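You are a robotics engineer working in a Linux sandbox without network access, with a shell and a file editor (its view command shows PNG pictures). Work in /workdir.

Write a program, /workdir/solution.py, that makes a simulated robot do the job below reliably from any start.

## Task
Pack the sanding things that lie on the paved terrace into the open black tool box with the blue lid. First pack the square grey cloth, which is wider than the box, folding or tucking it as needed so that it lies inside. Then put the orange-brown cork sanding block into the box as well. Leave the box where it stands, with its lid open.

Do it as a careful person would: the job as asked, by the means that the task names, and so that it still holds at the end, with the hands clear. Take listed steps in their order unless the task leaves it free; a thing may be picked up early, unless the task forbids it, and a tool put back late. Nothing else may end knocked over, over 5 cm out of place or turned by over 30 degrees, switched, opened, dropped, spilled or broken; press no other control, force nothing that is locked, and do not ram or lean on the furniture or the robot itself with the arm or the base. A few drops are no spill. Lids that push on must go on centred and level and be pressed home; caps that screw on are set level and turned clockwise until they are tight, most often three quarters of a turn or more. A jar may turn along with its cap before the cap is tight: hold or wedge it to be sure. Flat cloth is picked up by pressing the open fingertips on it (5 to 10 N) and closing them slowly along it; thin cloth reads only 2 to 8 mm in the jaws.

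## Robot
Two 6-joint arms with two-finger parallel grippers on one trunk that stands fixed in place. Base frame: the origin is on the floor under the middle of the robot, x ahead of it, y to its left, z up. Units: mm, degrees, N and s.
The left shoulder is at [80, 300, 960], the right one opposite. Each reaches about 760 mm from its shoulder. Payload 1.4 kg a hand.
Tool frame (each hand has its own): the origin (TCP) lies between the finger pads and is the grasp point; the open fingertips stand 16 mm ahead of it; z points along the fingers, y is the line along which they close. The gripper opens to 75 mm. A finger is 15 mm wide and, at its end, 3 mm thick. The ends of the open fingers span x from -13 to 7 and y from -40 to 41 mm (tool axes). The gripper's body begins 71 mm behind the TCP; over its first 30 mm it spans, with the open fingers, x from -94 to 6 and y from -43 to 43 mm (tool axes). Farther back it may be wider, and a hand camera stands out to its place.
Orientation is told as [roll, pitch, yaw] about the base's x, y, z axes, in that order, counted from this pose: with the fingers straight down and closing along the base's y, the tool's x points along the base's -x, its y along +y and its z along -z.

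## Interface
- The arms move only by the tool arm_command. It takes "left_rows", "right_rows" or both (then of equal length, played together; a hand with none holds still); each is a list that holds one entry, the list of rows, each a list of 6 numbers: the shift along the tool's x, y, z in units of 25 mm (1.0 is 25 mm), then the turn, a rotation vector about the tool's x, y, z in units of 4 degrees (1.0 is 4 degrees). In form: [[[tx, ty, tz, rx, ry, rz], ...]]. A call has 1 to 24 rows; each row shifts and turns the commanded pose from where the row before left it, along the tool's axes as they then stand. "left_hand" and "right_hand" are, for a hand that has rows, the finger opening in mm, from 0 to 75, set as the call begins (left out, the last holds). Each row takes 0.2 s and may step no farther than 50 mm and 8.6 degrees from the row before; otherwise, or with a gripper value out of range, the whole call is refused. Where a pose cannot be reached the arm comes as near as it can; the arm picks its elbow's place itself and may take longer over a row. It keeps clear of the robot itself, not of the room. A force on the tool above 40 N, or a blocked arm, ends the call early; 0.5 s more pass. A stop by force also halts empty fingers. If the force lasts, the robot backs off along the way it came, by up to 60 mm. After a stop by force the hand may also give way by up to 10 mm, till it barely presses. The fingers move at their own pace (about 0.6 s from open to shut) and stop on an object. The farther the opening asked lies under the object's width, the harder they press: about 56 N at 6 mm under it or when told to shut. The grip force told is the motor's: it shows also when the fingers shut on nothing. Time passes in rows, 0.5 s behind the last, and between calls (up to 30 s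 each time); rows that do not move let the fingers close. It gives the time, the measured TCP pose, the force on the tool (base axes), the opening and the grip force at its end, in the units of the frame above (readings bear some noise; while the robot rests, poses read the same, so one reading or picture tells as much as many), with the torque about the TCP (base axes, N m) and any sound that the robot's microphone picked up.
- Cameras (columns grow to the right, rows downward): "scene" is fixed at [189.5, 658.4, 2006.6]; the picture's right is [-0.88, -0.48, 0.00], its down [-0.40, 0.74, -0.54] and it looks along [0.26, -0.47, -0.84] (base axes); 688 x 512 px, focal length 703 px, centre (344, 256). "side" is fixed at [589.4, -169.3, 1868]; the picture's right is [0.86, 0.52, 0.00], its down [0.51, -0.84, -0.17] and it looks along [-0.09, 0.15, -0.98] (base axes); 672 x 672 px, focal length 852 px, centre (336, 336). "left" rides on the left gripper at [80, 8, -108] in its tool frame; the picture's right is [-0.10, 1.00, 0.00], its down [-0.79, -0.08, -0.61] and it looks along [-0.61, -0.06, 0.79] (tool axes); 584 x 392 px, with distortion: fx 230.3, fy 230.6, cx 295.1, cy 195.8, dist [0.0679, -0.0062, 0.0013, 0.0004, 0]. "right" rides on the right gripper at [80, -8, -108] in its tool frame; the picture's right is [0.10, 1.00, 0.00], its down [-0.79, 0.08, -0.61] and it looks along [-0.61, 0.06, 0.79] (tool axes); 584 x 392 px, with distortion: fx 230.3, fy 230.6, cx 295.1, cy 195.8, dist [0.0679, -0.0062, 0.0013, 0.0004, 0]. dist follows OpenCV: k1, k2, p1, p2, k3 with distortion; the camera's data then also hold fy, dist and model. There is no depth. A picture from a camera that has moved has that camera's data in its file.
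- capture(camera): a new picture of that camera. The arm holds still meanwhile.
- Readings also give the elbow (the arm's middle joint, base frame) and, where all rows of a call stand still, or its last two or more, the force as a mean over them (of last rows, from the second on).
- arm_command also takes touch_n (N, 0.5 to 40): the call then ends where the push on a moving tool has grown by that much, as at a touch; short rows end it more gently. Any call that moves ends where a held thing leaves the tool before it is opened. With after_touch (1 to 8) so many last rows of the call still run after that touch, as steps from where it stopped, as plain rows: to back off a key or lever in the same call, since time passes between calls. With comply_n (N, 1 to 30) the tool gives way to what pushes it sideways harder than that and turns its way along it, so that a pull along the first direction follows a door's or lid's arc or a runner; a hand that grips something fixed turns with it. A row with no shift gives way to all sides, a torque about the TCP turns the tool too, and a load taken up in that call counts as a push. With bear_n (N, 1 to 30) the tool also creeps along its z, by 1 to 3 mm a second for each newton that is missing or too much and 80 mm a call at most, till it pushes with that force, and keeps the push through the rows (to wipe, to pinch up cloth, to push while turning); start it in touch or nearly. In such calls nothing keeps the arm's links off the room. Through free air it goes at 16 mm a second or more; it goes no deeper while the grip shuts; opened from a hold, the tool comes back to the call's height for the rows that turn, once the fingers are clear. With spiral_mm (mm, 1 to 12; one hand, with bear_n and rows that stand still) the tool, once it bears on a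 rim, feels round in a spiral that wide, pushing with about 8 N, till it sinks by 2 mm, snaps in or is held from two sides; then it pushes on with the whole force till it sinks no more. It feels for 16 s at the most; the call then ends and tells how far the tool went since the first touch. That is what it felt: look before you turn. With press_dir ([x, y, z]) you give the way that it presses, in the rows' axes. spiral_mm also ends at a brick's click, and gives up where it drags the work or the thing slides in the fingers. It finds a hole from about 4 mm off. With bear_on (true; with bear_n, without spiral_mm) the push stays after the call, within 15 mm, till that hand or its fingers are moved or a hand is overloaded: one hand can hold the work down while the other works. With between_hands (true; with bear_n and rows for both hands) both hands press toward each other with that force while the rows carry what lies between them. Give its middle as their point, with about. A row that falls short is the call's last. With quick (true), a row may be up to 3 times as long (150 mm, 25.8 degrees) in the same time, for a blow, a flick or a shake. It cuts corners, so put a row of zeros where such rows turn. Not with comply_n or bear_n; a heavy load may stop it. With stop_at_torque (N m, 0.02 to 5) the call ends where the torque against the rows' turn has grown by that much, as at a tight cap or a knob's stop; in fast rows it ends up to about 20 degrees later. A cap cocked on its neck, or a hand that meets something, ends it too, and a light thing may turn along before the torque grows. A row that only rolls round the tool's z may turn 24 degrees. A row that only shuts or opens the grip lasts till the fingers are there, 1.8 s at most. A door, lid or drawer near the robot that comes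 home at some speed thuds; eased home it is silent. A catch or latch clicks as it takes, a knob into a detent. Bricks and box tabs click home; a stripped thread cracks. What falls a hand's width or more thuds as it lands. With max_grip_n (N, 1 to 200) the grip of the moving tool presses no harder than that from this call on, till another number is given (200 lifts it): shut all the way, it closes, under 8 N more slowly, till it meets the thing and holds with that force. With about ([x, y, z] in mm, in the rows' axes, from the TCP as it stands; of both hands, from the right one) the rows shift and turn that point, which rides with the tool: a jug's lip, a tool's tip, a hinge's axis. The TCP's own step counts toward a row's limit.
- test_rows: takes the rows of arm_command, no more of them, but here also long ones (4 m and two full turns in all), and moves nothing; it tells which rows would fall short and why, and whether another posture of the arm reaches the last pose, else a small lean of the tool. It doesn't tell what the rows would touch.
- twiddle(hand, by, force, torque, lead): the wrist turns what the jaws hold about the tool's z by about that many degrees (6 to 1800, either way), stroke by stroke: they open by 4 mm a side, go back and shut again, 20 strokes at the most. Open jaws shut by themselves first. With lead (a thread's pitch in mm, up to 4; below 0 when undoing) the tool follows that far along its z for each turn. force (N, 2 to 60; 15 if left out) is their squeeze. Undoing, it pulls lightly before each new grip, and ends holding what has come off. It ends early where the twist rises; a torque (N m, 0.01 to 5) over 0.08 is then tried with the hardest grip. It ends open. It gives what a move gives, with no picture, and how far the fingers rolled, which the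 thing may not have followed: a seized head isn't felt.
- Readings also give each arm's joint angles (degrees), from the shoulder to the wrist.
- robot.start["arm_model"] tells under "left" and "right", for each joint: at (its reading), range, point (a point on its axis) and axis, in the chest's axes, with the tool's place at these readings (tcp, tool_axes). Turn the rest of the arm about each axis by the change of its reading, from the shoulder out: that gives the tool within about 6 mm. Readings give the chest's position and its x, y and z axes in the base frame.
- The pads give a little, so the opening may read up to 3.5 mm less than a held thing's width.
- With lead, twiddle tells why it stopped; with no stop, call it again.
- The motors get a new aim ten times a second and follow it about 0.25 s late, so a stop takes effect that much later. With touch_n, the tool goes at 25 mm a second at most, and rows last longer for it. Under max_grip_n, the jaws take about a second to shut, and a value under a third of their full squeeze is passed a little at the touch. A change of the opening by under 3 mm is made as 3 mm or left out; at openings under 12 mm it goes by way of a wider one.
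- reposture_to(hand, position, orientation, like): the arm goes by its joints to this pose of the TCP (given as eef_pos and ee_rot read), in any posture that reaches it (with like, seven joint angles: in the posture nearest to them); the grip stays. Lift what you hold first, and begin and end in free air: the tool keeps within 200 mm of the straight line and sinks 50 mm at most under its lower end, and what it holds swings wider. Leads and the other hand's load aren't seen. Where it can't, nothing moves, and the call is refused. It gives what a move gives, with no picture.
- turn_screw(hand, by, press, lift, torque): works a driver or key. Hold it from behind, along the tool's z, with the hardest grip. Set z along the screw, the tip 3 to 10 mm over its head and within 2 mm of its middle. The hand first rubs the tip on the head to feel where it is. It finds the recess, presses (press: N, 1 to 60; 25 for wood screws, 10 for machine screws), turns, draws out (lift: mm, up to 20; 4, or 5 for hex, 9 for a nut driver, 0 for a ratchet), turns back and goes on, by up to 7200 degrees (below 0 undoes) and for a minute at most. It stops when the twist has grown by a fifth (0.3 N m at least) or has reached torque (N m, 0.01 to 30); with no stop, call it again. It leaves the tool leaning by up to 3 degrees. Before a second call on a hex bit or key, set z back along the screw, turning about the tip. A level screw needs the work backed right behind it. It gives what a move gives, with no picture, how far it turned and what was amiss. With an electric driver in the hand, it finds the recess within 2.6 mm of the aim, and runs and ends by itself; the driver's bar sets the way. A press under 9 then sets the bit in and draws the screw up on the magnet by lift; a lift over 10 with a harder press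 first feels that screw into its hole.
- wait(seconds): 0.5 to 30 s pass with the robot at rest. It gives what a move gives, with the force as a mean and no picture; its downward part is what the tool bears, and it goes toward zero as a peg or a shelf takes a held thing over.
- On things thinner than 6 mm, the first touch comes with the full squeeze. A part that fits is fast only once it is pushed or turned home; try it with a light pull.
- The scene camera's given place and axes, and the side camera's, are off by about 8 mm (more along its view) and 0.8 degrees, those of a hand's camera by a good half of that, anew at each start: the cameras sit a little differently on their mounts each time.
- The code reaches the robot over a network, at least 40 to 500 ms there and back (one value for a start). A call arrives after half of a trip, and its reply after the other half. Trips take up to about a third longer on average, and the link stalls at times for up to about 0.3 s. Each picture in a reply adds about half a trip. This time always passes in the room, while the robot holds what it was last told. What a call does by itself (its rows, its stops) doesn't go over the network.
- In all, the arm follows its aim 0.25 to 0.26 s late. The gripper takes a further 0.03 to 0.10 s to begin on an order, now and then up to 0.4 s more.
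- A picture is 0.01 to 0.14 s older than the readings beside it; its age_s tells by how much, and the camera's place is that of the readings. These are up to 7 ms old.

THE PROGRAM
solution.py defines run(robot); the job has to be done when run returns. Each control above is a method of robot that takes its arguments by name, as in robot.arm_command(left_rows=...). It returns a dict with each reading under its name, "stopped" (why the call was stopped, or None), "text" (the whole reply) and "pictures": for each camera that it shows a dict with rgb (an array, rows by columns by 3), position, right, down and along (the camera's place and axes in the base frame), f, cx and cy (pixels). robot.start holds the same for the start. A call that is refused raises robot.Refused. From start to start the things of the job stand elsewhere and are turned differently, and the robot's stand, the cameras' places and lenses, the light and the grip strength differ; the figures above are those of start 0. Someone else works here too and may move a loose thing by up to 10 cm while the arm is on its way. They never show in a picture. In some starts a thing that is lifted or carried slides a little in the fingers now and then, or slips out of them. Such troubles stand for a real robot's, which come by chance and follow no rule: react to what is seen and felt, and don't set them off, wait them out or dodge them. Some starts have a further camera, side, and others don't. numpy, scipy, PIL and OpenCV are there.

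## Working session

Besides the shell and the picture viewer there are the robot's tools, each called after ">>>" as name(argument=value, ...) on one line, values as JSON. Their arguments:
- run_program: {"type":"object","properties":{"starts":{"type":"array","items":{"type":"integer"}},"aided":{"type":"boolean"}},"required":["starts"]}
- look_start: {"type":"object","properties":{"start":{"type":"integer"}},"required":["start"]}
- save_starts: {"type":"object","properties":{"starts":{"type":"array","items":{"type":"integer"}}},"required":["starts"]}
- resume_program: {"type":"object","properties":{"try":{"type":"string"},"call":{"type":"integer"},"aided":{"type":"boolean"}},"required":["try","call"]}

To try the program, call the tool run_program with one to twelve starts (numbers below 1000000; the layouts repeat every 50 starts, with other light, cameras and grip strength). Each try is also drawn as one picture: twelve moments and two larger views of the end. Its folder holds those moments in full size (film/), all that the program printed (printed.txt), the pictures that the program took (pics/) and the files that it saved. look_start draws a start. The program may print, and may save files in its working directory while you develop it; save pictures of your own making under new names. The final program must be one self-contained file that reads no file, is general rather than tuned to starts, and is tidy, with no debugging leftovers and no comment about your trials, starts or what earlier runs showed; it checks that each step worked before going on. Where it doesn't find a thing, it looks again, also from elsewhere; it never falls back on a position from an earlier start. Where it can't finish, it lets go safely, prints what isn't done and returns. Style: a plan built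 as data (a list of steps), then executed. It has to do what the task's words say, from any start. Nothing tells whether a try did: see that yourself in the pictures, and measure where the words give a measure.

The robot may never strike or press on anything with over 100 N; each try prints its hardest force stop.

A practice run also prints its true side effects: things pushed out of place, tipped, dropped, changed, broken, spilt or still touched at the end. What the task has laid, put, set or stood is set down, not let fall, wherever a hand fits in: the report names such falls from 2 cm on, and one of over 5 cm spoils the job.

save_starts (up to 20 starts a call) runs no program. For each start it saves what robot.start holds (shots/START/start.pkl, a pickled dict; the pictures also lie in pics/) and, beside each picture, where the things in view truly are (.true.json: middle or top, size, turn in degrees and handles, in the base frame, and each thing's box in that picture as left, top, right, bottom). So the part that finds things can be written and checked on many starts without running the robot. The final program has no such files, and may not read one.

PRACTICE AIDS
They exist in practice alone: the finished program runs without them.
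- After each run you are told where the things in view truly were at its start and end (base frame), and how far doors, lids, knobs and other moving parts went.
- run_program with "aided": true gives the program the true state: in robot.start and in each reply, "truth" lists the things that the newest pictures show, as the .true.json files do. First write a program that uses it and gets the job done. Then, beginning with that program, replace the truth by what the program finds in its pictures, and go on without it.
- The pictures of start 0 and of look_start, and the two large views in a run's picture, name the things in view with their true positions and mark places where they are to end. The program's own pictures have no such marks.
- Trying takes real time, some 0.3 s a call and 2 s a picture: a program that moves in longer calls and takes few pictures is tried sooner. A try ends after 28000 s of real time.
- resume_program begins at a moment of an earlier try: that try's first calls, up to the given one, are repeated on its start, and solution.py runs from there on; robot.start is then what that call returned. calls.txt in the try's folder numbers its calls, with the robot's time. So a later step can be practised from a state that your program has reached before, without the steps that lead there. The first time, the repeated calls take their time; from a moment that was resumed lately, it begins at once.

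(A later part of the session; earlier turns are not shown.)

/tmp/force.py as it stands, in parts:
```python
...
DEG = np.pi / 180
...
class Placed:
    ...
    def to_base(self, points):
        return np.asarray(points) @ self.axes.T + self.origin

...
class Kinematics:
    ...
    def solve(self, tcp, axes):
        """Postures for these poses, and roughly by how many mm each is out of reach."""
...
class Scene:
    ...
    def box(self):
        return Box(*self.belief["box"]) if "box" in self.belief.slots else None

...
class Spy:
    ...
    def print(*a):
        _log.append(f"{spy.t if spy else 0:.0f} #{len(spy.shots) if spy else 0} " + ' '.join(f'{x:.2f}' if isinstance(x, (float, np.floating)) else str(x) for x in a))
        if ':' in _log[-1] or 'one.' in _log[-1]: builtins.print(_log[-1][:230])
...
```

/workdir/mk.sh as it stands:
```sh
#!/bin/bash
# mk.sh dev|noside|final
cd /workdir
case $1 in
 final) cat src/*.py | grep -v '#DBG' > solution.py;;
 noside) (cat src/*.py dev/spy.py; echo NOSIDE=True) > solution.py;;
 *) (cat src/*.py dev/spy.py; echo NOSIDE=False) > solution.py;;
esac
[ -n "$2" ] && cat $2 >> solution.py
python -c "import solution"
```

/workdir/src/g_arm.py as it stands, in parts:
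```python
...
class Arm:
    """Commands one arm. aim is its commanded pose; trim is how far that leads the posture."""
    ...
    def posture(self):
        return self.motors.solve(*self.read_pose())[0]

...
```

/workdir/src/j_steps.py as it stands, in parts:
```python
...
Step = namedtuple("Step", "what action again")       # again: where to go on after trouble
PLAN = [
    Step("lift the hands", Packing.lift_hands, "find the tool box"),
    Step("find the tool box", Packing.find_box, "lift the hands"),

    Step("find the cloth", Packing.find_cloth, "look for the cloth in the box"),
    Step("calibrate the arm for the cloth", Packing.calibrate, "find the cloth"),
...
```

>>> run_program(starts=[224,225,226,227,228,229,230,231,232,233,234,235], aided=false)

```text
start 224: the program ran to its end; ended at 334 s after 123 calls; force stops 0; side effects: none; picture: runs/029_start224/film.png
truly, at the start (base frame, mm): rag middle [559.0, 389.0, 803.0], its own corners [[697.0, 524.0, 803.0], [433.0, 528.0, 804.0], [426.0, 261.0, 803.0], [690.0, 258.0, 804.0]], 100% lying open; tool box middle [542.0, 29.0, 861.0], turned 100.0 degrees; sanding block middle [595.0, -263.0, 815.0], turned -60.0 degrees; tool box lid middle [370.0, -1.0, 1017.0], turned to 105.0 degrees (shut 0.0, open 105.0); started screw middle [720.0, -353.0, 845.0], turned -90.0 degrees; wood chip middle [728.0, 254.0, 801.0], turned 10.0 degrees; brown screw box left flap middle [748.0, 414.0, 910.0], turned to 6.0 degrees (shut 0.0, open 110.0); short batten middle [763.0, -353.0, 827.0], turned 0.0 degrees; pointed picket middle [719.0, -516.0, 809.0], turned -90.0 degrees; brown screw box lock tab middle [803.0, 363.0, 912.0], turned to 22.0 degrees (shut -89.0, open 110.0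); brown screw box middle [813.0, 392.0, 854.0], turned -18.0 degrees
truly, at the end (base frame, mm): rag middle [537.0, 137.0, 836.0], its own corners [[617.0, 135.0, 809.0], [552.0, 119.0, 807.0], [497.0, 157.0, 807.0], [446.0, 118.0, 808.0]], 26% lying open; tool box middle [542.0, 29.0, 861.0], turned 100.0 degrees; sanding block middle [596.0, -69.0, 859.0], turned -172.0 degrees
truly, parts that move: tool box lid turns from 0 (shut) to 105 (open) degrees: 105 at the start, 105 to 105 on the way, 105 at the end; brown screw box left flap turns from 0 (shut) to 110 (open) degrees: 6 at the start, 6 to 6 on the way, 6 at the end; brown screw box lock tab turns from -89 (shut) to 110 (open) degrees: 22 at the start, 22 to 22 on the way, 22 at the end; brown screw box lid turns from 0 (shut) to 170 (open) degrees: 177.2 at the start, 177.2 to 177.2 on the way, 177.2 at the end; brown screw box right flap turns from 0 (shut) to 110 (open) degrees: 14 at the start, 14 to 14 on the way, 14 at the end; tape hook slides from 0 (shut) to 56 (open) mm: 56 at the start, 56 to 56 on the way, 56 at the end
Done: the cloth and the sanding block lie in the tool box.

start 225: the program ran to its end; ended at 307 s after 106 calls; force stops 0; side effects: none; picture: runs/029_start225/film.png
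truly, at the start (base frame, mm): rag middle [609.0, 389.0, 803.0], its own corners [[747.0, 524.0, 803.0], [483.0, 528.0, 804.0], [476.0, 261.0, 803.0], [740.0, 258.0, 804.0]], 100% lying open; tool box middle [606.0, -54.0, 861.0], turned -92.0 degrees; sanding block middle [574.0, -355.0, 815.0], turned 109.0 degrees; started screw middle [770.0, -353.0, 845.0], turned -90.0 degrees; brown screw box left flap middle [798.0, 414.0, 910.0], turned to 6.0 degrees (shut 0.0, open 110.0); short batten middle [813.0, -353.0, 827.0], turned 0.0 degrees; pointed picket middle [769.0, -516.0, 809.0], turned -90.0 degrees
truly, at the end (base frame, mm): rag middle [615.0, 42.0, 836.0], its own corners [[698.0, -42.0, 808.0], [591.0, 108.0, 808.0], [559.0, 72.0, 808.0], [543.0, 20.0, 807.0]], 25% lying open; tool box middle [606.0, -54.0, 861.0], turned -92.0 degrees; sanding block middle [608.0, -102.0, 819.0], turned 86.0 degrees
truly, parts that move: brown screw box left flap turns from 0 (shut) to 110 (open) degrees: 6 at the start, 6 to 6 on the way, 6 at the end; brown screw box lock tab turns from -89 (shut) to 110 (open) degrees: 22 at the start, 22 to 22 on the way, 22 at the end; tool box lid turns from 0 (shut) to 105 (open) degrees: 105 at the start, 105 to 105 on the way, 105 at the end; brown screw box lid turns from 0 (shut) to 170 (open) degrees: 177.2 at the start, 177.2 to 177.2 on the way, 177.2 at the end; brown screw box right flap turns from 0 (shut) to 110 (open) degrees: 14 at the start, 14 to 14 on the way, 14 at the end; tape hook slides from 0 (shut) to 56 (open) mm: 56 at the start, 56 to 56 on the way, 56 at the end; outer tape length slides from 0 (shut) to 56 (open) mm: 56 at the start, 56 to 56 on the way, 56 at the end; middle tape length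 slides from 0 (shut) to 56 (open) mm: 56 at the start, 56 to 56 on the way, 56 at the end
Done: the cloth and the sanding block lie in the tool box.

start 226: the program ran to its end; ended at 461 s after 159 calls; force stops 0; side effects: sanding block was let fall 3 cm into its place; picture: runs/029_start226/film.png
truly, at the start (base frame, mm): rag middle [609.0, 389.0, 803.0], its own corners [[747.0, 524.0, 803.0], [483.0, 528.0, 804.0], [476.0, 261.0, 803.0], [740.0, 258.0, 804.0]], 100% lying open; tool box middle [604.0, -111.0, 861.0], turned 0.0 degrees; sanding block middle [506.0, -346.0, 815.0], turned -180.0 degrees; tool box lid middle [604.0, 64.0, 1017.0], turned to 105.0 degrees (shut 0.0, open 105.0); started screw middle [770.0, -353.0, 845.0], turned -90.0 degrees; brown screw box left flap middle [798.0, 414.0, 910.0], turned to 6.0 degrees (shut 0.0, open 110.0); short batten middle [813.0, -353.0, 827.0], turned 0.0 degrees; pointed picket middle [769.0, -516.0, 809.0], turned -90.0 degrees
truly, at the end (base frame, mm): rag middle [612.0, -115.0, 831.0], its own corners [[674.0, -83.0, 807.0], [635.0, -77.0, 807.0], [577.0, -141.0, 810.0], [598.0, -190.0, 815.0]], 23% lying open; tool box middle [604.0, -111.0, 861.0], turned 0.0 degrees; sanding block middle [519.0, -337.0, 815.0], turned 175.0 degrees
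truly, parts that move: tool box lid turns from 0 (shut) to 105 (open) degrees: 105 at the start, 105 to 105 on the way, 105 at the end; brown screw box left flap turns from 0 (shut) to 110 (open) degrees: 6 at the start, 6 to 6 on the way, 6 at the end; brown screw box lock tab turns from -89 (shut) to 110 (open) degrees: 22 at the start, 22 to 22 on the way, 22 at the end; brown screw box lid turns from 0 (shut) to 170 (open) degrees: 177.2 at the start, 177.2 to 177.2 on the way, 177.2 at the end; brown screw box right flap turns from 0 (shut) to 110 (open) degrees: 14 at the start, 14 to 14 on the way, 14 at the end; tape hook slides from 0 (shut) to 56 (open) mm: 56 at the start, 56 to 56 on the way, 56 at the end; outer tape length slides from 0 (shut) to 56 (open) mm: 56 at the start, 56 to 56 on the way, 56 at the end
Could not lift the block: stopped in row 7 (right hand): the held thing left the tool; the commanded pose is now the measured one
Could not see that the block lies inside: it is not in the box
Could not grip the block: the right arm did not get there
Could not grip the block: the right arm did not get there
Could not grip the block: the right arm did not get there
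Could not grip the block: the right arm did not get there
Could not grip the block: the right arm did not get there
Not done: grip the block; lift the block; carry the block over the box; set the block down in the box; release the block; look at the packed box; see that the block lies inside; see that the cloth still lies inside

start 227: the program ran to its end; ended at 204 s after 90 calls; force stops 0; side effects: none; picture: runs/029_start227/film.png
truly, at the start (base frame, mm): rag middle [609.0, 389.0, 803.0], its own corners [[747.0, 524.0, 803.0], [483.0, 528.0, 804.0], [476.0, 261.0, 803.0], [740.0, 258.0, 804.0]], 100% lying open; tool box middle [579.0, 21.0, 861.0], turned -101.0 degrees; sanding block middle [547.0, -279.0, 815.0], turned -172.0 degrees; wood chip middle [778.0, 254.0, 801.0], turned 10.0 degrees; brown screw box left flap middle [798.0, 414.0, 910.0], turned to 6.0 degrees (shut 0.0, open 110.0); pointed picket middle [769.0, -516.0, 809.0], turned -90.0 degrees
truly, at the end (base frame, mm): rag middle [602.0, 107.0, 822.0], its own corners [[651.0, 98.0, 808.0], [639.0, 184.0, 807.0], [527.0, 130.0, 806.0], [559.0, 74.0, 806.0]], 34% lying open; tool box middle [579.0, 21.0, 861.0], turned -101.0 degrees; sanding block middle [582.0, -41.0, 819.0], turned 92.0 degrees
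truly, parts that move: brown screw box left flap turns from 0 (shut) to 110 (open) degrees: 6 at the start, 6 to 6 on the way, 6 at the end; tool box lid turns from 0 (shut) to 105 (open) degrees: 105 at the start, 105 to 105 on the way, 105 at the end; brown screw box lock tab turns from -89 (shut) to 110 (open) degrees: 22 at the start, 22 to 22 on the way, 22 at the end; brown screw box lid turns from 0 (shut) to 170 (open) degrees: 177.2 at the start, 177.2 to 177.2 on the way, 177.2 at the end; brown screw box right flap turns from 0 (shut) to 110 (open) degrees: 14 at the start, 14 to 14 on the way, 14 at the end; tape hook slides from 0 (shut) to 56 (open) mm: 56 at the start, 56 to 56 on the way, 56 at the end; outer tape length slides from 0 (shut) to 56 (open) mm: 56 at the start, 56 to 56 on the way, 56 at the end; middle tape length slides from 0 (shut) to 56 (open) mm: 56 at the start, 56 to 56 on the way, 56 at the end
Done: the cloth and the sanding block lie in the tool box.

start 228: the program ran to its end; ended at 289 s after 103 calls; force stops 0; side effects: none; picture: runs/029_start228/film.png
truly, at the start (base frame, mm): rag middle [559.0, 389.0, 803.0], its own corners [[697.0, 524.0, 803.0], [433.0, 528.0, 804.0], [426.0, 261.0, 803.0], [690.0, 258.0, 804.0]], 100% lying open; tool box middle [570.0, 20.0, 861.0], turned -90.0 degrees; sanding block middle [515.0, -367.0, 815.0], turned -84.0 degrees; started screw middle [720.0, -353.0, 845.0], turned -90.0 degrees; brown screw box left flap middle [748.0, 414.0, 910.0], turned to 6.0 degrees (shut 0.0, open 110.0); short batten middle [763.0, -353.0, 827.0], turned 0.0 degrees; pointed picket middle [719.0, -516.0, 809.0], turned -90.0 degrees; brown screw box lock tab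 middle [803.0, 363.0, 912.0], turned to 22.0 degrees (shut -89.0, open 110.0); started screw middle [808.0, -353.0, 845.0], turned -90.0 degrees; brown screw box middle [813.0, 392.0, 854.0], turned -18.0 degrees; wood chip middle [827.0, 303.0, 801.0], turned -40.0 degrees
truly, at the end (base frame, mm): rag middle [565.0, 117.0, 826.0], its own corners [[662.0, 69.0, 808.0], [605.0, 192.0, 807.0], [486.0, 101.0, 807.0], [506.0, 100.0, 806.0]], 32% lying open; tool box middle [570.0, 20.0, 861.0], turned -90.0 degrees; sanding block middle [580.0, -31.0, 819.0], turned -89.0 degrees
truly, parts that move: brown screw box left flap turns from 0 (shut) to 110 (open) degrees: 6 at the start, 6 to 6 on the way, 6 at the end; brown screw box lock tab turns from -89 (shut) to 110 (open) degrees: 22 at the start, 22 to 22 on the way, 22 at the end; tool box lid turns from 0 (shut) to 105 (open) degrees: 105 at the start, 105 to 105 on the way, 105 at the end; brown screw box lid turns from 0 (shut) to 170 (open) degrees: 177.2 at the start, 177.2 to 177.2 on the way, 177.2 at the end; brown screw box right flap turns from 0 (shut) to 110 (open) degrees: 14 at the start, 14 to 14 on the way, 14 at the end; tape hook slides from 0 (shut) to 56 (open) mm: 56 at the start, 56 to 56 on the way, 56 at the end
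Could not grip the block: the sanding block has been moved
Done: the cloth and the sanding block lie in the tool box.

start 229: the program ran to its end; ended at 362 s after 126 calls; force stops 0; side effects: none; picture: runs/029_start229/film.png
truly, at the start (base frame, mm): rag middle [459.0, 389.0, 803.0], its own corners [[597.0, 524.0, 803.0], [333.0, 528.0, 804.0], [326.0, 261.0, 803.0], [590.0, 258.0, 804.0]], 100% lying open; tool box middle [500.0, 13.0, 861.0], turned 92.0 degrees; sanding block middle [336.0, -298.0, 815.0], turned -43.0 degrees; started screw middle [620.0, -353.0, 845.0], turned -90.0 degrees; brown screw box left flap middle [648.0, 414.0, 910.0], turned to 6.0 degrees (shut 0.0, open 110.0); short batten middle [663.0, -353.0, 827.0], turned 0.0 degrees; pointed picket middle [619.0, -516.0, 809.0], turned -90.0 degrees; brown screw box lock tab middle [703.0, 363.0, 912.0], turned to 22.0 degrees (shut -89.0, open 110.0); started screw middle [708.0, -353.0, 845.0], turned -90.0 degrees; brown screw box middle [713.0, 392.0, 854.0], turned -18.0 degrees; tool box lid middle [325.0, 7.0, 1017.0], turned to 105.0 degrees (shut 0.0, open 105.0); wood chip middle [727.0, 303.0, 801.0], turned -40.0 degrees; pointed picket middle [708.0, -516.0, 809.0], turned -90.0 degrees; brown screw box lid middle [738.0, 470.0, 913.0], turned to 177.2 degrees (shut 0.0, open 170.0); brown screw box right flap middle [778.0, 370.0, 912.0], turned to 14.0 degrees (shut 0.0, open 110.0); wood chip middle [619.0, 617.0, 801.0], turned 25.0 degrees
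truly, at the end (base frame, mm): rag middle [506.0, 105.0, 836.0], its own corners [[451.0, 47.0, 808.0], [521.0, 90.0, 807.0], [478.0, 137.0, 809.0], [443.0, 103.0, 807.0]], 21% lying open; tool box middle [500.0, 13.0, 861.0], turned 92.0 degrees; sanding block middle [518.0, -103.0, 819.0], turned 93.0 degrees
truly, parts that move: brown screw box left flap turns from 0 (shut) to 110 (open) degrees: 6 at the start, 6 to 6 on the way, 6 at the end; brown screw box lock tab turns from -89 (shut) to 110 (open) degrees: 22 at the start, 22 to 22 on the way, 22 at the end; tool box lid turns from 0 (shut) to 105 (open) degrees: 105 at the start, 105 to 105 on the way, 105 at the end; brown screw box lid turns from 0 (shut) to 170 (open) degrees: 177.2 at the start, 177.2 to 177.2 on the way, 177.2 at the end; brown screw box right flap turns from 0 (shut) to 110 (open) degrees: 14 at the start, 14 to 14 on the way, 14 at the end; tape hook slides from 0 (shut) to 56 (open) mm: 56 at the start, 56 to 56 on the way, 56 at the end; outer tape length slides from 0 (shut) to 56 (open) mm: 56 at the start, 56 to 56 on the way, 56 at the end; inner tape length slides from 0 (shut) to 56 (open) mm: 56 at the start, 56 to 56 on the way, 56 at the end
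Could not lift the block: stopped in row 6 (right hand): the held thing left the tool; the commanded pose is now the measured one
Could not see that the block lies inside: it is not in the box
Could not grip the block: the sanding block has been moved
Done: the cloth and the sanding block lie in the tool box.

start 230: the program ran to its end; ended at 370 s after 137 calls; force stops 0; side effects: none; picture: runs/029_start230/film.png
truly, at the start (base frame, mm): rag middle [559.0, 389.0, 803.0], its own corners [[697.0, 524.0, 803.0], [433.0, 528.0, 804.0], [426.0, 261.0, 803.0], [690.0, 258.0, 804.0]], 100% lying open; tool box middle [537.0, 19.0, 861.0], turned 87.0 degrees; sanding block middle [567.0, -280.0, 815.0], turned -56.0 degrees; tool box lid middle [363.0, 29.0, 1017.0], turned to 105.0 degrees (shut 0.0, open 105.0); started screw middle [720.0, -353.0, 845.0], turned -90.0 degrees; brown screw box left flap middle [748.0, 414.0, 910.0], turned to 6.0 degrees (shut 0.0, open 110.0); short batten middle [763.0, -353.0, 827.0], turned 0.0 degrees; pointed picket middle [719.0, -516.0, 809.0], turned -90.0 degrees; brown screw box lock tab middle [803.0, 363.0, 912.0], turned to 22.0 degrees (shut -89.0, open 110.0); brown screw box middle [813.0, 392.0, 854.0], turned -18.0 degrees; wood chip middle [827.0, 303.0, 801.0], turned -40.0 degrees
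truly, at the end (base frame, mm): rag middle [515.0, 124.0, 835.0], its own corners [[564.0, 43.0, 808.0], [573.0, 66.0, 809.0], [512.0, 129.0, 807.0], [455.0, 193.0, 807.0]], 25% lying open; tool box middle [537.0, 19.0, 861.0], turned 87.0 degrees; sanding block middle [560.0, -95.0, 819.0], turned 88.0 degrees
truly, parts that move: tool box lid turns from 0 (shut) to 105 (open) degrees: 105 at the start, 105 to 105 on the way, 105 at the end; brown screw box left flap turns from 0 (shut) to 110 (open) degrees: 6 at the start, 6 to 6 on the way, 6 at the end; brown screw box lock tab turns from -89 (shut) to 110 (open) degrees: 22 at the start, 22 to 22 on the way, 22 at the end; brown screw box lid turns from 0 (shut) to 170 (open) degrees: 177.2 at the start, 177.2 to 177.2 on the way, 177.2 at the end; brown screw box right flap turns from 0 (shut) to 110 (open) degrees: 14 at the start, 14 to 14 on the way, 14 at the end; tape hook slides from 0 (shut) to 56 (open) mm: 56 at the start, 56 to 56 on the way, 56 at the end; outer tape length slides from 0 (shut) to 56 (open) mm: 56 at the start, 56 to 56 on the way, 56 at the end; middle tape length slides from 0 (shut) to 56 (open) mm: 56 at the start, 56 to 56 on the way, 56 at the end
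Could not grip the block: the sanding block has been moved
Done: the cloth and the sanding block lie in the tool box.

start 231: the program ran to its end; ended at 285 s after 110 calls; force stops 0; side effects: none; picture: runs/029_start231/film.png
truly, at the start (base frame, mm): rag middle [559.0, 389.0, 803.0], its own corners [[697.0, 524.0, 803.0], [433.0, 528.0, 804.0], [426.0, 261.0, 803.0], [690.0, 258.0, 804.0]], 100% lying open; tool box middle [535.0, 37.0, 861.0], turned 83.0 degrees; sanding block middle [490.0, -343.0, 815.0], turned 83.0 degrees; started screw middle [720.0, -353.0, 845.0], turned -90.0 degrees; brown screw box left flap middle [748.0, 414.0, 910.0], turned to 6.0 degrees (shut 0.0, open 110.0); short batten middle [763.0, -353.0, 827.0], turned 0.0 degrees; tool box lid middle [361.0, 57.0, 1017.0], turned to 105.0 degrees (shut 0.0, open 105.0); pointed picket middle [719.0, -516.0, 809.0], turned -90.0 degrees; started screw middle [808.0, -353.0, 845.0], turned -90.0 degrees; brown screw box middle [813.0, 392.0, 854.0], turned -18.0 degrees
truly, at the end (base frame, mm): rag middle [514.0, 147.0, 836.0], its own corners [[522.0, 70.0, 814.0], [623.0, 105.0, 808.0], [504.0, 170.0, 808.0], [457.0, 163.0, 813.0]], 25% lying open; tool box middle [535.0, 37.0, 861.0], turned 84.0 degrees; sanding block middle [542.0, -81.0, 819.0], turned 84.0 degrees
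truly, parts that move: brown screw box left flap turns from 0 (shut) to 110 (open) degrees: 6 at the start, 6 to 6 on the way, 6 at the end; tool box lid turns from 0 (shut) to 105 (open) degrees: 105 at the start, 105 to 105 on the way, 105 at the end; brown screw box lock tab turns from -89 (shut) to 110 (open) degrees: 22 at the start, 22 to 22 on the way, 22 at the end; brown screw box lid turns from 0 (shut) to 170 (open) degrees: 177.2 at the start, 177.2 to 177.2 on the way, 177.2 at the end; brown screw box right flap turns from 0 (shut) to 110 (open) degrees: 14 at the start, 14 to 14 on the way, 14 at the end; tape hook slides from 0 (shut) to 56 (open) mm: 56 at the start, 56 to 56 on the way, 56 at the end
Could not grip the block: the sanding block has been moved
Done: the cloth and the sanding block lie in the tool box.

start 232: the program ran to its end; ended at 265 s after 105 calls; force stops 0; side effects: none; picture: runs/029_start232/film.png
truly, at the start (base frame, mm): rag middle [559.0, 389.0, 803.0], its own corners [[697.0, 524.0, 803.0], [433.0, 528.0, 804.0], [426.0, 261.0, 803.0], [690.0, 258.0, 804.0]], 100% lying open; tool box middle [570.0, 20.0, 861.0], turned -90.0 degrees; sanding block middle [573.0, -245.0, 815.0], turned -4.0 degrees; brown screw box left flap middle [748.0, 414.0, 910.0], turned to 6.0 degrees (shut 0.0, open 110.0); short batten middle [763.0, -353.0, 827.0], turned 0.0 degrees; pointed picket middle [719.0, -516.0, 809.0], turned -90.0 degrees; brown screw box middle [813.0, 392.0, 854.0], turned -18.0 degrees
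truly, at the end (base frame, mm): rag middle [568.0, 114.0, 832.0], its own corners [[545.0, 35.0, 808.0], [577.0, 162.0, 814.0], [563.0, 168.0, 810.0], [609.0, 75.0, 807.0]], 23% lying open; tool box middle [570.0, 20.0, 861.0], turned -90.0 degrees; sanding block middle [579.0, -34.0, 819.0], turned -91.0 degrees
truly, parts that move: brown screw box left flap turns from 0 (shut) to 110 (open) degrees: 6 at the start, 6 to 6 on the way, 6 at the end; tool box lid turns from 0 (shut) to 105 (open) degrees: 105 at the start, 105 to 105 on the way, 105 at the end; brown screw box lock tab turns from -89 (shut) to 110 (open) degrees: 22 at the start, 22 to 22 on the way, 22 at the end; brown screw box lid turns from 0 (shut) to 170 (open) degrees: 177.2 at the start, 177.2 to 177.2 on the way, 177.2 at the end; brown screw box right flap turns from 0 (shut) to 110 (open) degrees: 14 at the start, 14 to 14 on the way, 14 at the end; tape hook slides from 0 (shut) to 56 (open) mm: 56 at the start, 56 to 56 on the way, 56 at the end; outer tape length slides from 0 (shut) to 56 (open) mm: 56 at the start, 56 to 56 on the way, 56 at the end; middle tape length slides from 0 (shut) to 56 (open) mm: 56 at the start, 56 to 56 on the way, 56 at the end
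Could not slide the block into easy reach: the sanding block is not under the fingertips
Done: the cloth and the sanding block lie in the tool box.

start 233: the program ran to its end; ended at 280 s after 100 calls; force stops 0; side effects: none; picture: runs/029_start233/film.png
truly, at the start (base frame, mm): rag middle [609.0, 389.0, 803.0], its own corners [[747.0, 524.0, 803.0], [483.0, 528.0, 804.0], [476.0, 261.0, 803.0], [740.0, 258.0, 804.0]], 100% lying open; tool box middle [607.0, 37.0, 861.0], turned 83.0 degrees; sanding block middle [632.0, -278.0, 815.0], turned -137.0 degrees; tool box lid middle [434.0, 57.0, 1017.0], turned to 105.0 degrees (shut 0.0, open 105.0); started screw middle [770.0, -353.0, 845.0], turned -90.0 degrees; short batten middle [813.0, -353.0, 827.0], turned 0.0 degrees; pointed picket middle [769.0, -516.0, 809.0], turned -90.0 degrees
truly, at the end (base frame, mm): rag middle [579.0, 150.0, 840.0], its own corners [[591.0, 57.0, 807.0], [657.0, 98.0, 810.0], [600.0, 174.0, 808.0], [552.0, 151.0, 814.0]], 24% lying open; tool box middle [607.0, 37.0, 861.0], turned 83.0 degrees; sanding block middle [607.0, -88.0, 819.0], turned -96.0 degrees
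truly, parts that move: tool box lid turns from 0 (shut) to 105 (open) degrees: 105 at the start, 105 to 105 on the way, 105 at the end; brown screw box left flap turns from 0 (shut) to 110 (open) degrees: 6 at the start, 6 to 6 on the way, 6 at the end; brown screw box lock tab turns from -89 (shut) to 110 (open) degrees: 22 at the start, 22 to 22 on the way, 22 at the end; brown screw box lid turns from 0 (shut) to 170 (open) degrees: 177.2 at the start, 177.2 to 177.2 on the way, 177.2 at the end; brown screw box right flap turns from 0 (shut) to 110 (open) degrees: 14 at the start, 14 to 14 on the way, 14 at the end; tape hook slides from 0 (shut) to 56 (open) mm: 56 at the start, 56 to 56 on the way, 56 at the end; outer tape length slides from 0 (shut) to 56 (open) mm: 56 at the start, 56 to 56 on the way, 56 at the end; middle tape length slides from 0 (shut) to 56 (open) mm: 56 at the start, 56 to 56 on the way, 56 at the end
Done: the cloth and the sanding block lie in the tool box.

start 234: the program ran to its end; ended at 247 s after 98 calls; force stops 0; side effects: none; picture: runs/029_start234/film.png
truly, at the start (base frame, mm): rag middle [559.0, 389.0, 803.0], its own corners [[697.0, 524.0, 803.0], [433.0, 528.0, 804.0], [426.0, 261.0, 803.0], [690.0, 258.0, 804.0]], 100% lying open; tool box middle [545.0, -20.0, 861.0], turned 71.0 degrees; sanding block middle [475.0, -375.0, 815.0], turned -129.0 degrees; tool box lid middle [379.0, 35.0, 1017.0], turned to 105.0 degrees (shut 0.0, open 105.0); brown screw box left flap middle [748.0, 414.0, 910.0], turned to 6.0 degrees (shut 0.0, open 110.0); short batten middle [763.0, -353.0, 827.0], turned 0.0 degrees; pointed picket middle [719.0, -516.0, 809.0], turned -90.0 degrees;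 brown screw box lock tab middle [803.0, 363.0, 912.0], turned to 22.0 degrees (shut -89.0, open 110.0); started screw middle [808.0, -353.0, 845.0], turned -90.0 degrees; brown screw box middle [813.0, 392.0, 854.0], turned -18.0 degrees; wood chip middle [827.0, 303.0, 801.0], turned -40.0 degrees
truly, at the end (base frame, mm): rag middle [544.0, 83.0, 827.0], its own corners [[549.0, 37.0, 807.0], [584.0, 24.0, 807.0], [552.0, 109.0, 807.0], [493.0, 100.0, 806.0]], 24% lying open; tool box middle [545.0, -20.0, 861.0], turned 72.0 degrees; sanding block middle [523.0, -68.0, 819.0], turned 86.0 degrees
truly, parts that move: tool box lid turns from 0 (shut) to 105 (open) degrees: 105 at the start, 105 to 105 on the way, 105 at the end; brown screw box left flap turns from 0 (shut) to 110 (open) degrees: 6 at the start, 6 to 6 on the way, 6 at the end; brown screw box lock tab turns from -89 (shut) to 110 (open) degrees: 22 at the start, 22 to 22 on the way, 22 at the end; brown screw box lid turns from 0 (shut) to 170 (open) degrees: 177.2 at the start, 177.2 to 177.2 on the way, 177.2 at the end; brown screw box right flap turns from 0 (shut) to 110 (open) degrees: 14 at the start, 14 to 14 on the way, 14 at the end; tape hook slides from 0 (shut) to 56 (open) mm: 56 at the start, 56 to 56 on the way, 56 at the end
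Could not see that the cloth still lies inside: it hangs over the rim
Done: the cloth and the sanding block lie in the tool box.

start 235: the program ran to its end; ended at 253 s after 92 calls; force stops 0; side effects: none; picture: runs/029_start235/film.png
truly, at the start (base frame, mm): rag middle [559.0, 339.0, 803.0], its own corners [[697.0, 474.0, 803.0], [433.0, 478.0, 804.0], [426.0, 211.0, 803.0], [690.0, 208.0, 804.0]], 100% lying open; tool box middle [527.0, -31.0, 861.0], turned 76.0 degrees; sanding block middle [425.0, -403.0, 815.0], turned -124.0 degrees; tool box lid middle [357.0, 10.0, 1017.0], turned to 105.0 degrees (shut 0.0, open 105.0); started screw middle [720.0, -403.0, 845.0], turned -90.0 degrees; brown screw box left flap middle [748.0, 364.0, 910.0], turned to 6.0 degrees (shut 0.0, open 110.0); short batten middle [763.0, -403.0, 827.0], turned 0.0 degrees; brown screw box lock tab middle [803.0, 313.0, 912.0], turned to 22.0 degrees (shut -89.0, open 110.0); pointed picket middle [719.0, -566.0, 809.0], turned -90.0 degrees; brown screw box middle [813.0, 342.0, 854.0], turned -18.0 degrees; started screw middle [808.0, -403.0, 845.0], turned -90.0 degrees; wood chip middle [827.0, 253.0, 801.0], turned -40.0 degrees
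truly, at the end (base frame, mm): rag middle [522.0, 80.0, 836.0], its own corners [[508.0, 7.0, 807.0], [569.0, 32.0, 807.0], [548.0, 63.0, 806.0], [479.0, 95.0, 807.0]], 21% lying open; tool box middle [527.0, -31.0, 861.0], turned 76.0 degrees; sanding block middle [529.0, -75.0, 819.0], turned -92.0 degrees
truly, parts that move: tool box lid turns from 0 (shut) to 105 (open) degrees: 105 at the start, 105 to 105 on the way, 105 at the end; brown screw box left flap turns from 0 (shut) to 110 (open) degrees: 6 at the start, 6 to 6 on the way, 6 at the end; brown screw box lock tab turns from -89 (shut) to 110 (open) degrees: 22 at the start, 22 to 22 on the way, 22 at the end; brown screw box lid turns from 0 (shut) to 170 (open) degrees: 177.2 at the start, 177.2 to 177.2 on the way, 177.2 at the end; brown screw box right flap turns from 0 (shut) to 110 (open) degrees: 14 at the start, 14 to 14 on the way, 14 at the end; tape hook slides from 0 (shut) to 56 (open) mm: 56 at the start, 56 to 56 on the way, 56 at the end; outer tape length slides from 0 (shut) to 56 (open) mm: 56 at the start, 56 to 56 on the way, 56 at the end; middle tape length slides from 0 (shut) to 56 (open) mm: 56 at the start, 56 to 56 on the way, 56 at the end
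Done: the cloth and the sanding block lie in the tool box.
```

```bash
cd /workdir && sed -n 55,112p runs/029_start226/calls.txt | awk '{printf "%s:%s:%s  ", $1,$2,substr($4,1,3)} END {print ""}'; ls runs/029_start226/pics | grep png | tr '\n' ' '; echo; ls runs/029_start234/pics | grep png | tr '\n' ' '; tail -14 runs/029_start234/calls.txt | awk '{printf "%s:%s:%s  ", $1,$2,substr($4,1,3)} END {print ""}'; cat dev/skipcloth.py
```

```text
55:155.1:arm  56:155.5:cap  57:161.6:arm  58:163.1:arm  59:163.5:cap  60:183.9:arm  61:185.0:rep  62:187.7:arm  63:188.7:rep  64:189.1:cap  65:192.9:arm  66:193.4:cap  67:196.2:arm  68:196.6:cap  69:200.0:arm  70:201.3:arm  71:202.7:arm  72:204.6:arm  73:207.1:arm  74:208.2:rep  75:210.4:arm  76:211.5:rep  77:213.4:arm  78:217.6:arm  79:218.0:cap  80:224.0:arm  81:225.7:arm  82:226.1:cap  83:226.8:cap  84:227.9:cap  85:228.6:cap  86:234.1:arm  87:234.5:cap  88:237.7:arm  89:238.1:cap  90:259.0:arm  91:260.2:rep  92:263.1:arm  93:264.3:rep  94:264.7:cap  95:268.7:arm  96:269.9:rep  97:273.2:arm  98:277.5:arm  99:277.9:cap  100:278.6:cap  101:283.7:arm  102:284.1:cap  103:287.0:arm  104:287.3:cap  105:306.2:arm  106:307.4:rep  107:310.0:arm  108:311.2:rep  109:311.6:cap  110:315.5:arm  111:316.7:rep  112:319.9:arm  
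000_left.png 000_right.png 000_scene.png 000_side.png 003_side.png 004_scene.png 011_side.png 012_scene.png 014_left.png 017_left.png 021_left.png 024_left.png 041_side.png 042_scene.png 059_left.png 063_side.png 064_scene.png 065_side.png 066_scene.png 068_right.png 071_right.png 075_right.png 078_right.png 085_right.png 087_right.png 090_right.png 102_right.png 106_side.png 107_scene.png 108_side.png 109_scene.png 111_right.png 113_right.png 119_right.png 125_side.png 126_scene.png 128_right.png 130_right.png 136_right.png 143_side.png 144_scene.png 146_right.png 148_right.png 154_right.png 159_side.png 161_scene.png 163_right.png 165_right.png 171_right.png 176_side.png 177_scene.png 179_right.png 181_right.png 187_right.png 
000_left.png 000_right.png 000_scene.png 000_side.png 003_side.png 004_scene.png 010_side.png 011_scene.png 013_left.png 016_left.png 020_left.png 024_left.png 040_side.png 041_scene.png 059_left.png 061_side.png 062_scene.png 063_side.png 064_scene.png 066_right.png 069_right.png 073_right.png 077_right.png 081_right.png 083_right.png 088_right.png 094_side.png 095_scene.png 096_right.png 101_right.png 114_right.png 116_side.png 117_scene.png 119_right.png 121_side.png 122_scene.png 85:218.2:rep  86:219.8:arm  87:224.8:arm  88:226.4:arm  89:231.2:arm  90:231.3:cap  91:236.3:arm  92:236.3:cap  93:236.6:cap  94:242.1:arm  95:242.1:cap  96:247.1:arm  97:247.2:cap  98:247.4:cap  

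def _fake(self):
    self.heap = self.scene.box.to_base([95 * np.sign(self.scene.box.axes[:, 0] @ [0.3, 1, 0]), 0, 35])
PLAN[2:11] = [Step("fake", _fake, "fake")]
PLAN.pop()
```

View /workdir/runs/029_start226/film.png

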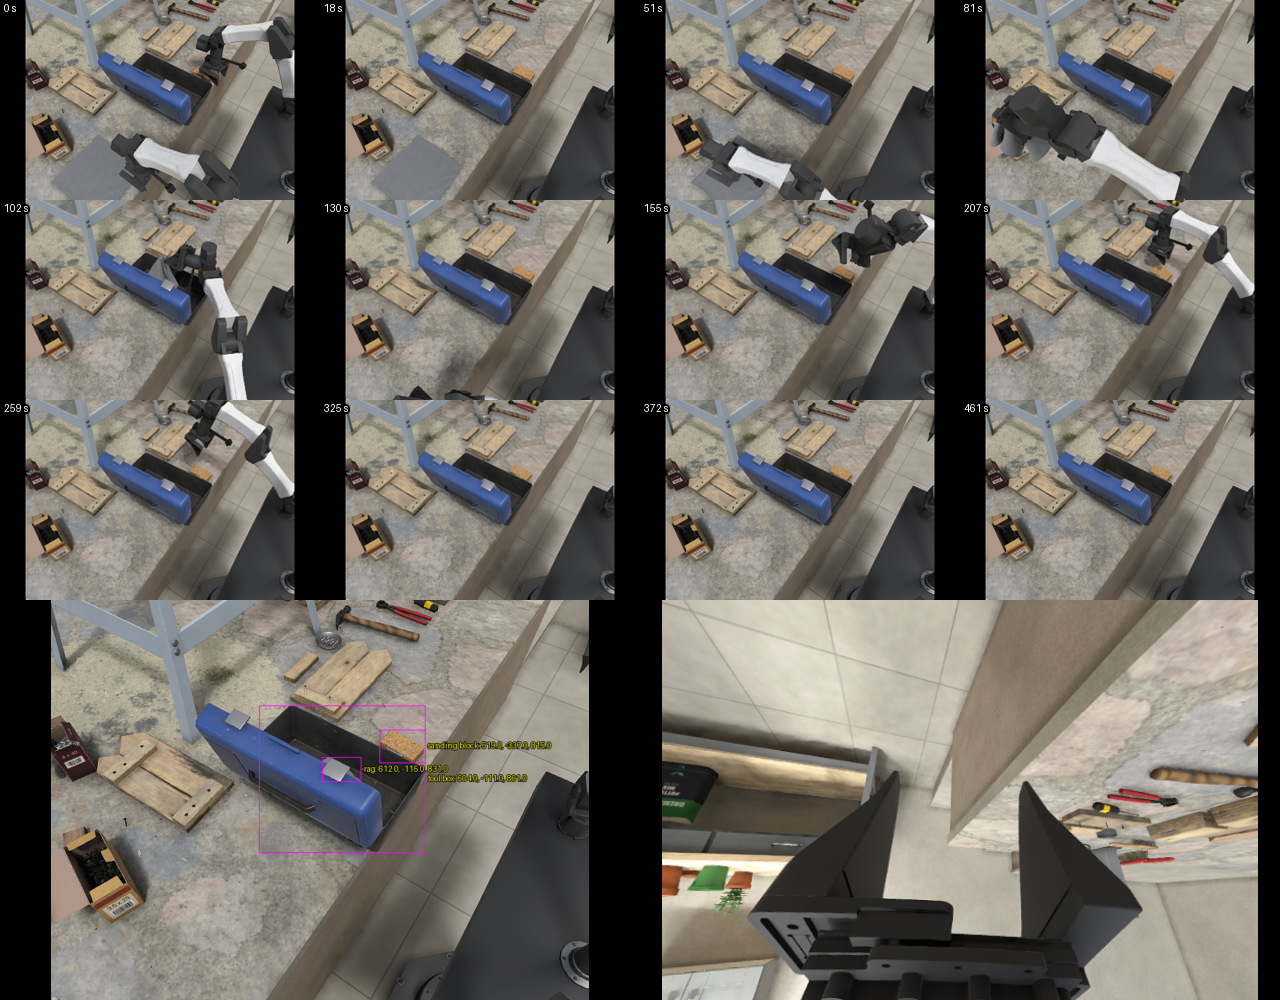

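```bash
cd /workdir && cat > dev/skipmid.py <<'E'

def _fake(self):
    self.heap = self.scene.box.to_base([10, 0, 35])
PLAN[2:11] = [Step("fake", _fake, "fake")]
PLAN.pop()
_play2 = Arm.play
def play2(self, poses):
    qs = np.array([self.motors.solve(*p)[0] for p in poses]); short = np.array([self.motors.solve(*p)[1] for p in poses])
    try: _play2(self, poses)
    finally:
        if abs(self.posture() - qs[-1]).max() > 2 * DEG: print('WANTED', qs[::max(1, len(qs) // 4)] / DEG, qs[-1] / DEG, short.max(), 'GOT', self.reading[self.name + '_joint angles'])
Arm.play = play2
E
./mk.sh dev dev/skipmid.py
```

```text
(no output)
```

>>> run_program(starts=[226], aided=true)

```text
start 226: the program ran to its end; ended at 287 s after 126 calls; force stops 0; side effects: none; picture: runs/030_start226/film.png
truly, at the start (base frame, mm): rag middle [609.0, 389.0, 803.0], its own corners [[747.0, 524.0, 803.0], [483.0, 528.0, 804.0], [476.0, 261.0, 803.0], [740.0, 258.0, 804.0]], 100% lying open; tool box middle [604.0, -111.0, 861.0], turned 0.0 degrees; sanding block middle [506.0, -346.0, 815.0], turned -180.0 degrees; tool box lid middle [604.0, 64.0, 1017.0], turned to 105.0 degrees (shut 0.0, open 105.0); started screw middle [770.0, -353.0, 845.0], turned -90.0 degrees; brown screw box left flap middle [798.0, 414.0, 910.0], turned to 6.0 degrees (shut 0.0, open 110.0); short batten middle [813.0, -353.0, 827.0], turned 0.0 degrees; pointed picket middle [769.0, -516.0, 809.0], turned -90.0 degrees
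truly, at the end (base frame, mm): rag middle [609.0, 389.0, 803.0], its own corners [[747.0, 524.0, 803.0], [483.0, 528.0, 804.0], [476.0, 261.0, 803.0], [740.0, 258.0, 804.0]], 100% lying open; tool box middle [604.0, -111.0, 861.0], turned 0.0 degrees; sanding block middle [499.0, -347.0, 815.0], turned -180.0 degrees
truly, parts that move: tool box lid turns from 0 (shut) to 105 (open) degrees: 105 at the start, 105 to 105 on the way, 105 at the end; brown screw box left flap turns from 0 (shut) to 110 (open) degrees: 6 at the start, 6 to 6 on the way, 6 at the end
66 #9 Could not grip the block: the right arm did not get there
110 #14 Could not grip the block: the right arm did not get there
181 #25 Could not set the block down in the box: the right arm did not get there
200 #29 Could not set the block down in the box: the right arm did not get there
221 #33 Could not set the block down in the box: the right arm did not get there
241 #37 Could not set the block down in the box: the right arm did not get there
261 #41 Could not set the block down in the box: the right arm did not get there
287 #41 Not done: set the block down in the box; release the block; look at the packed box; see that the block lies inside
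```

```bash
cd /workdir && grep -v "settle\|look\|TRUE rag" runs/030_start226/log.txt | cut -c1-420 | head -60; cp dev/final_v1.py solution.py
```

```text
0 #0       TRUE tool box [ 604. -111.  861.    0.] 
0 #0       TRUE sanding block [ 506. -346.  815. -180.] 
4 #2 box anew [ 586.  -118.7   -0. ]
38 #8 block [ 506.8 -350.2   -0.3] [-1.   0.8  2.3 -0.1 -0.  -0.2]
38 #8 choice [ 0.  -3.   7.6  8.6  0.6] [-110.4   20.2   -7.8    9.6    1.7]
38 #8 plan [ 0.  -3.   7.6  8.6  0.6] [74.9 75.3]
55 #8 miss 26.17 [] [-5.4 42.8 36.7 77.2 -1.9  5.7]
56 #8 WANTED [[-8.7 25.2 72.5 63.1 -2.7  4.3]
 [-7.5 31.2 60.7 69.1 -2.3  5. ]
 [-6.1 38.9 45.9 76.6 -1.8  5.8]
 [-5.2 43.7 36.5 81.3 -1.5  6.3]] [-5.2 43.7 36.5 81.3 -1.5  6.3] 1.22 GOT [-5.5, 43.0, 0.0, 37.8, 75.5, 91.9, -5.8]
59 #8 miss 38.30 [] [-5.5 55.2 39.9 74.6 -1.   7.4]
60 #8 WANTED [[-5.4 43.1 37.  77.6 -1.9  6. ]
 [-5.5 45.1 38.  81.3 -1.5  6.4]
 [-5.5 48.6 39.4 81.  -1.3  6.7]
 [-5.6 52.5 40.1 81.  -1.   7.2]
 [-5.6 55.5 40.5 81.  -0.8  7.6]] [-5.6 55.5 40.5 81.  -0.8  7.6] 1.22 GOT [-5.5, 55.6, 0.0, 40.5, 73.9, 91.1, -7.4]
60 #9 block [ 513.  -348.5    0.1] [-1.1  0.3  2.2 -0.1  0.1 -0.1]
64 #9 miss 49.99 [] [-5.4 62.7 37.4 72.5 -0.4  9.5]
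66 #9 WANTED [[-5.5 56.6 40.  74.6 -0.9  7.9]
 [-5.4 58.5 39.3 76.4 -0.6  8.4]
 [-5.3 60.3 38.6 78.2 -0.5  8.9]
 [-5.3 62.1 37.9 79.9 -0.4  9.4]
 [-5.3 63.5 37.4 81.2 -0.4  9.7]] [-5.3 63.5 37.4 81.2 -0.4  9.7] 0.80 GOT [-5.5, 62.7, 0.0, 37.0, 71.7, 90.5, -9.7]
66 #9 Could not grip the block: the right arm did not get there
69 #9 miss 30.48 [] [-5.3 49.2 29.6 71.  -1.2  9.1]
70 #9 WANTED [[-5.5 61.2 36.2 72.5 -0.7  9.4]
 [-5.4 58.1 34.2 75.1 -0.9  9.1]
 [-5.5 54.9 32.1 77.  -0.8  9.1]
 [-5.4 51.5 30.6 78.1 -1.1  9. ]
 [-5.3 47.4 31.  76.9 -1.4  8.9]] [-5.3 46.3 31.  76.8 -1.3  9. ] 0.47 GOT [-5.3, 49.9, 0.0, 29.0, 71.0, 91.2, -9.2]
84 #13 block [ 507.  -347.9   -0.1] [-0.9  0.1  1.  -0.  -0.1  0. ]
84 #13 choice [ 0.  -2.8  7.6  9.  -0.6] [-110.6   18.7   -7.1    9.     1.5]
84 #13 plan [ 0.  -2.8  7.6  9.  -0.6] [70.5 70.2]
100 #13 miss 21.76 [] [-4.5 42.5 37.9 77.2 -3.1  6.5]
101 #13 WANTED [[-8.6 24.2 74.2 62.1 -3.1  4.1]
 [-7.2 30.7 61.8 68.4 -2.9  5. ]
 [-5.5 38.9 46.3 76.3 -2.8  6.2]
 [-4.4 44.1 36.4 81.4 -2.9  7. ]] [-4.4 44.1 36.4 81.4 -2.9  7. ] 1.22 GOT [-4.6, 43.0, 0.0, 38.6, 75.8, 93.1, -6.5]
104 #13 miss 37.03 [] [-4.8 55.1 40.3 74.8 -2.1  7.2]
105 #13 WANTED [[-4.6 43.8 37.5 78.  -2.9  6.8]
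 [-4.8 45.9 38.  81.  -2.5  7.1]
 [-4.8 49.2 39.4 81.  -2.2  7.3]
 [-4.8 53.  40.  81.  -2.   7.3]
 [-4.8 55.9 40.4 81.  -2.   7.3]] [-4.8 55.9 40.4 81.  -2.   7.3] 1.22 GOT [-4.9, 55.1, 0.0, 40.1, 74.2, 92.1, -7.3]
105 #14 block [ 513.1 -348.5    0.1] [ 0.   0.   0.4 -0.   0.  -0. ]
109 #14 miss 50.34 [] [-4.9 63.3 36.8 72.5 -1.7  8.7]
110 #14 WANTED [[-4.9 56.  39.8 74.9 -1.9  7.7]
 [-4.9 57.8 39.3 76.3 -1.7  8.1]
 [-4.9 59.5 38.7 77.8 -1.6  8.4]
 [-4.9 61.3 38.2 79.2 -1.5  8.7]
 [-4.9 63.1 37.7 80.7 -1.4  9.1]] [-4.9 63.5 37.6 81.  -1.4  9.1] 0.16 GOT [-4.9, 63.2, 0.0, 37.0, 71.5, 91.8, -8.8]
110 #14 Could not grip the block: the right arm did not get there
114 #14 miss 32.53 [] [-4.3 48.1 28.6 71.5 -3.4  9. ]
115 #14 WANTED [[-4.8 61.9 36.  72.6 -2.1  8.8]
 [-4.7 59.  34.1 75.  -2.4  8.9]
 [-4.6 56.  32.4 76.8 -2.7  8.4]
 [-4.5 53.  30.6 78.3 -3.   8.2]
 [-4.3 49.3 31.  77.2 -3.3  9.3]
 [-4.3 46.4 31.  76.9 -3.4  9.7]] [-4.3 46.4 31.  76.9 -3.4  9.7] 0.38 GOT [-4.3, 47.1, 0.0, 29.4, 70.8, 93.4, -9.2]
```

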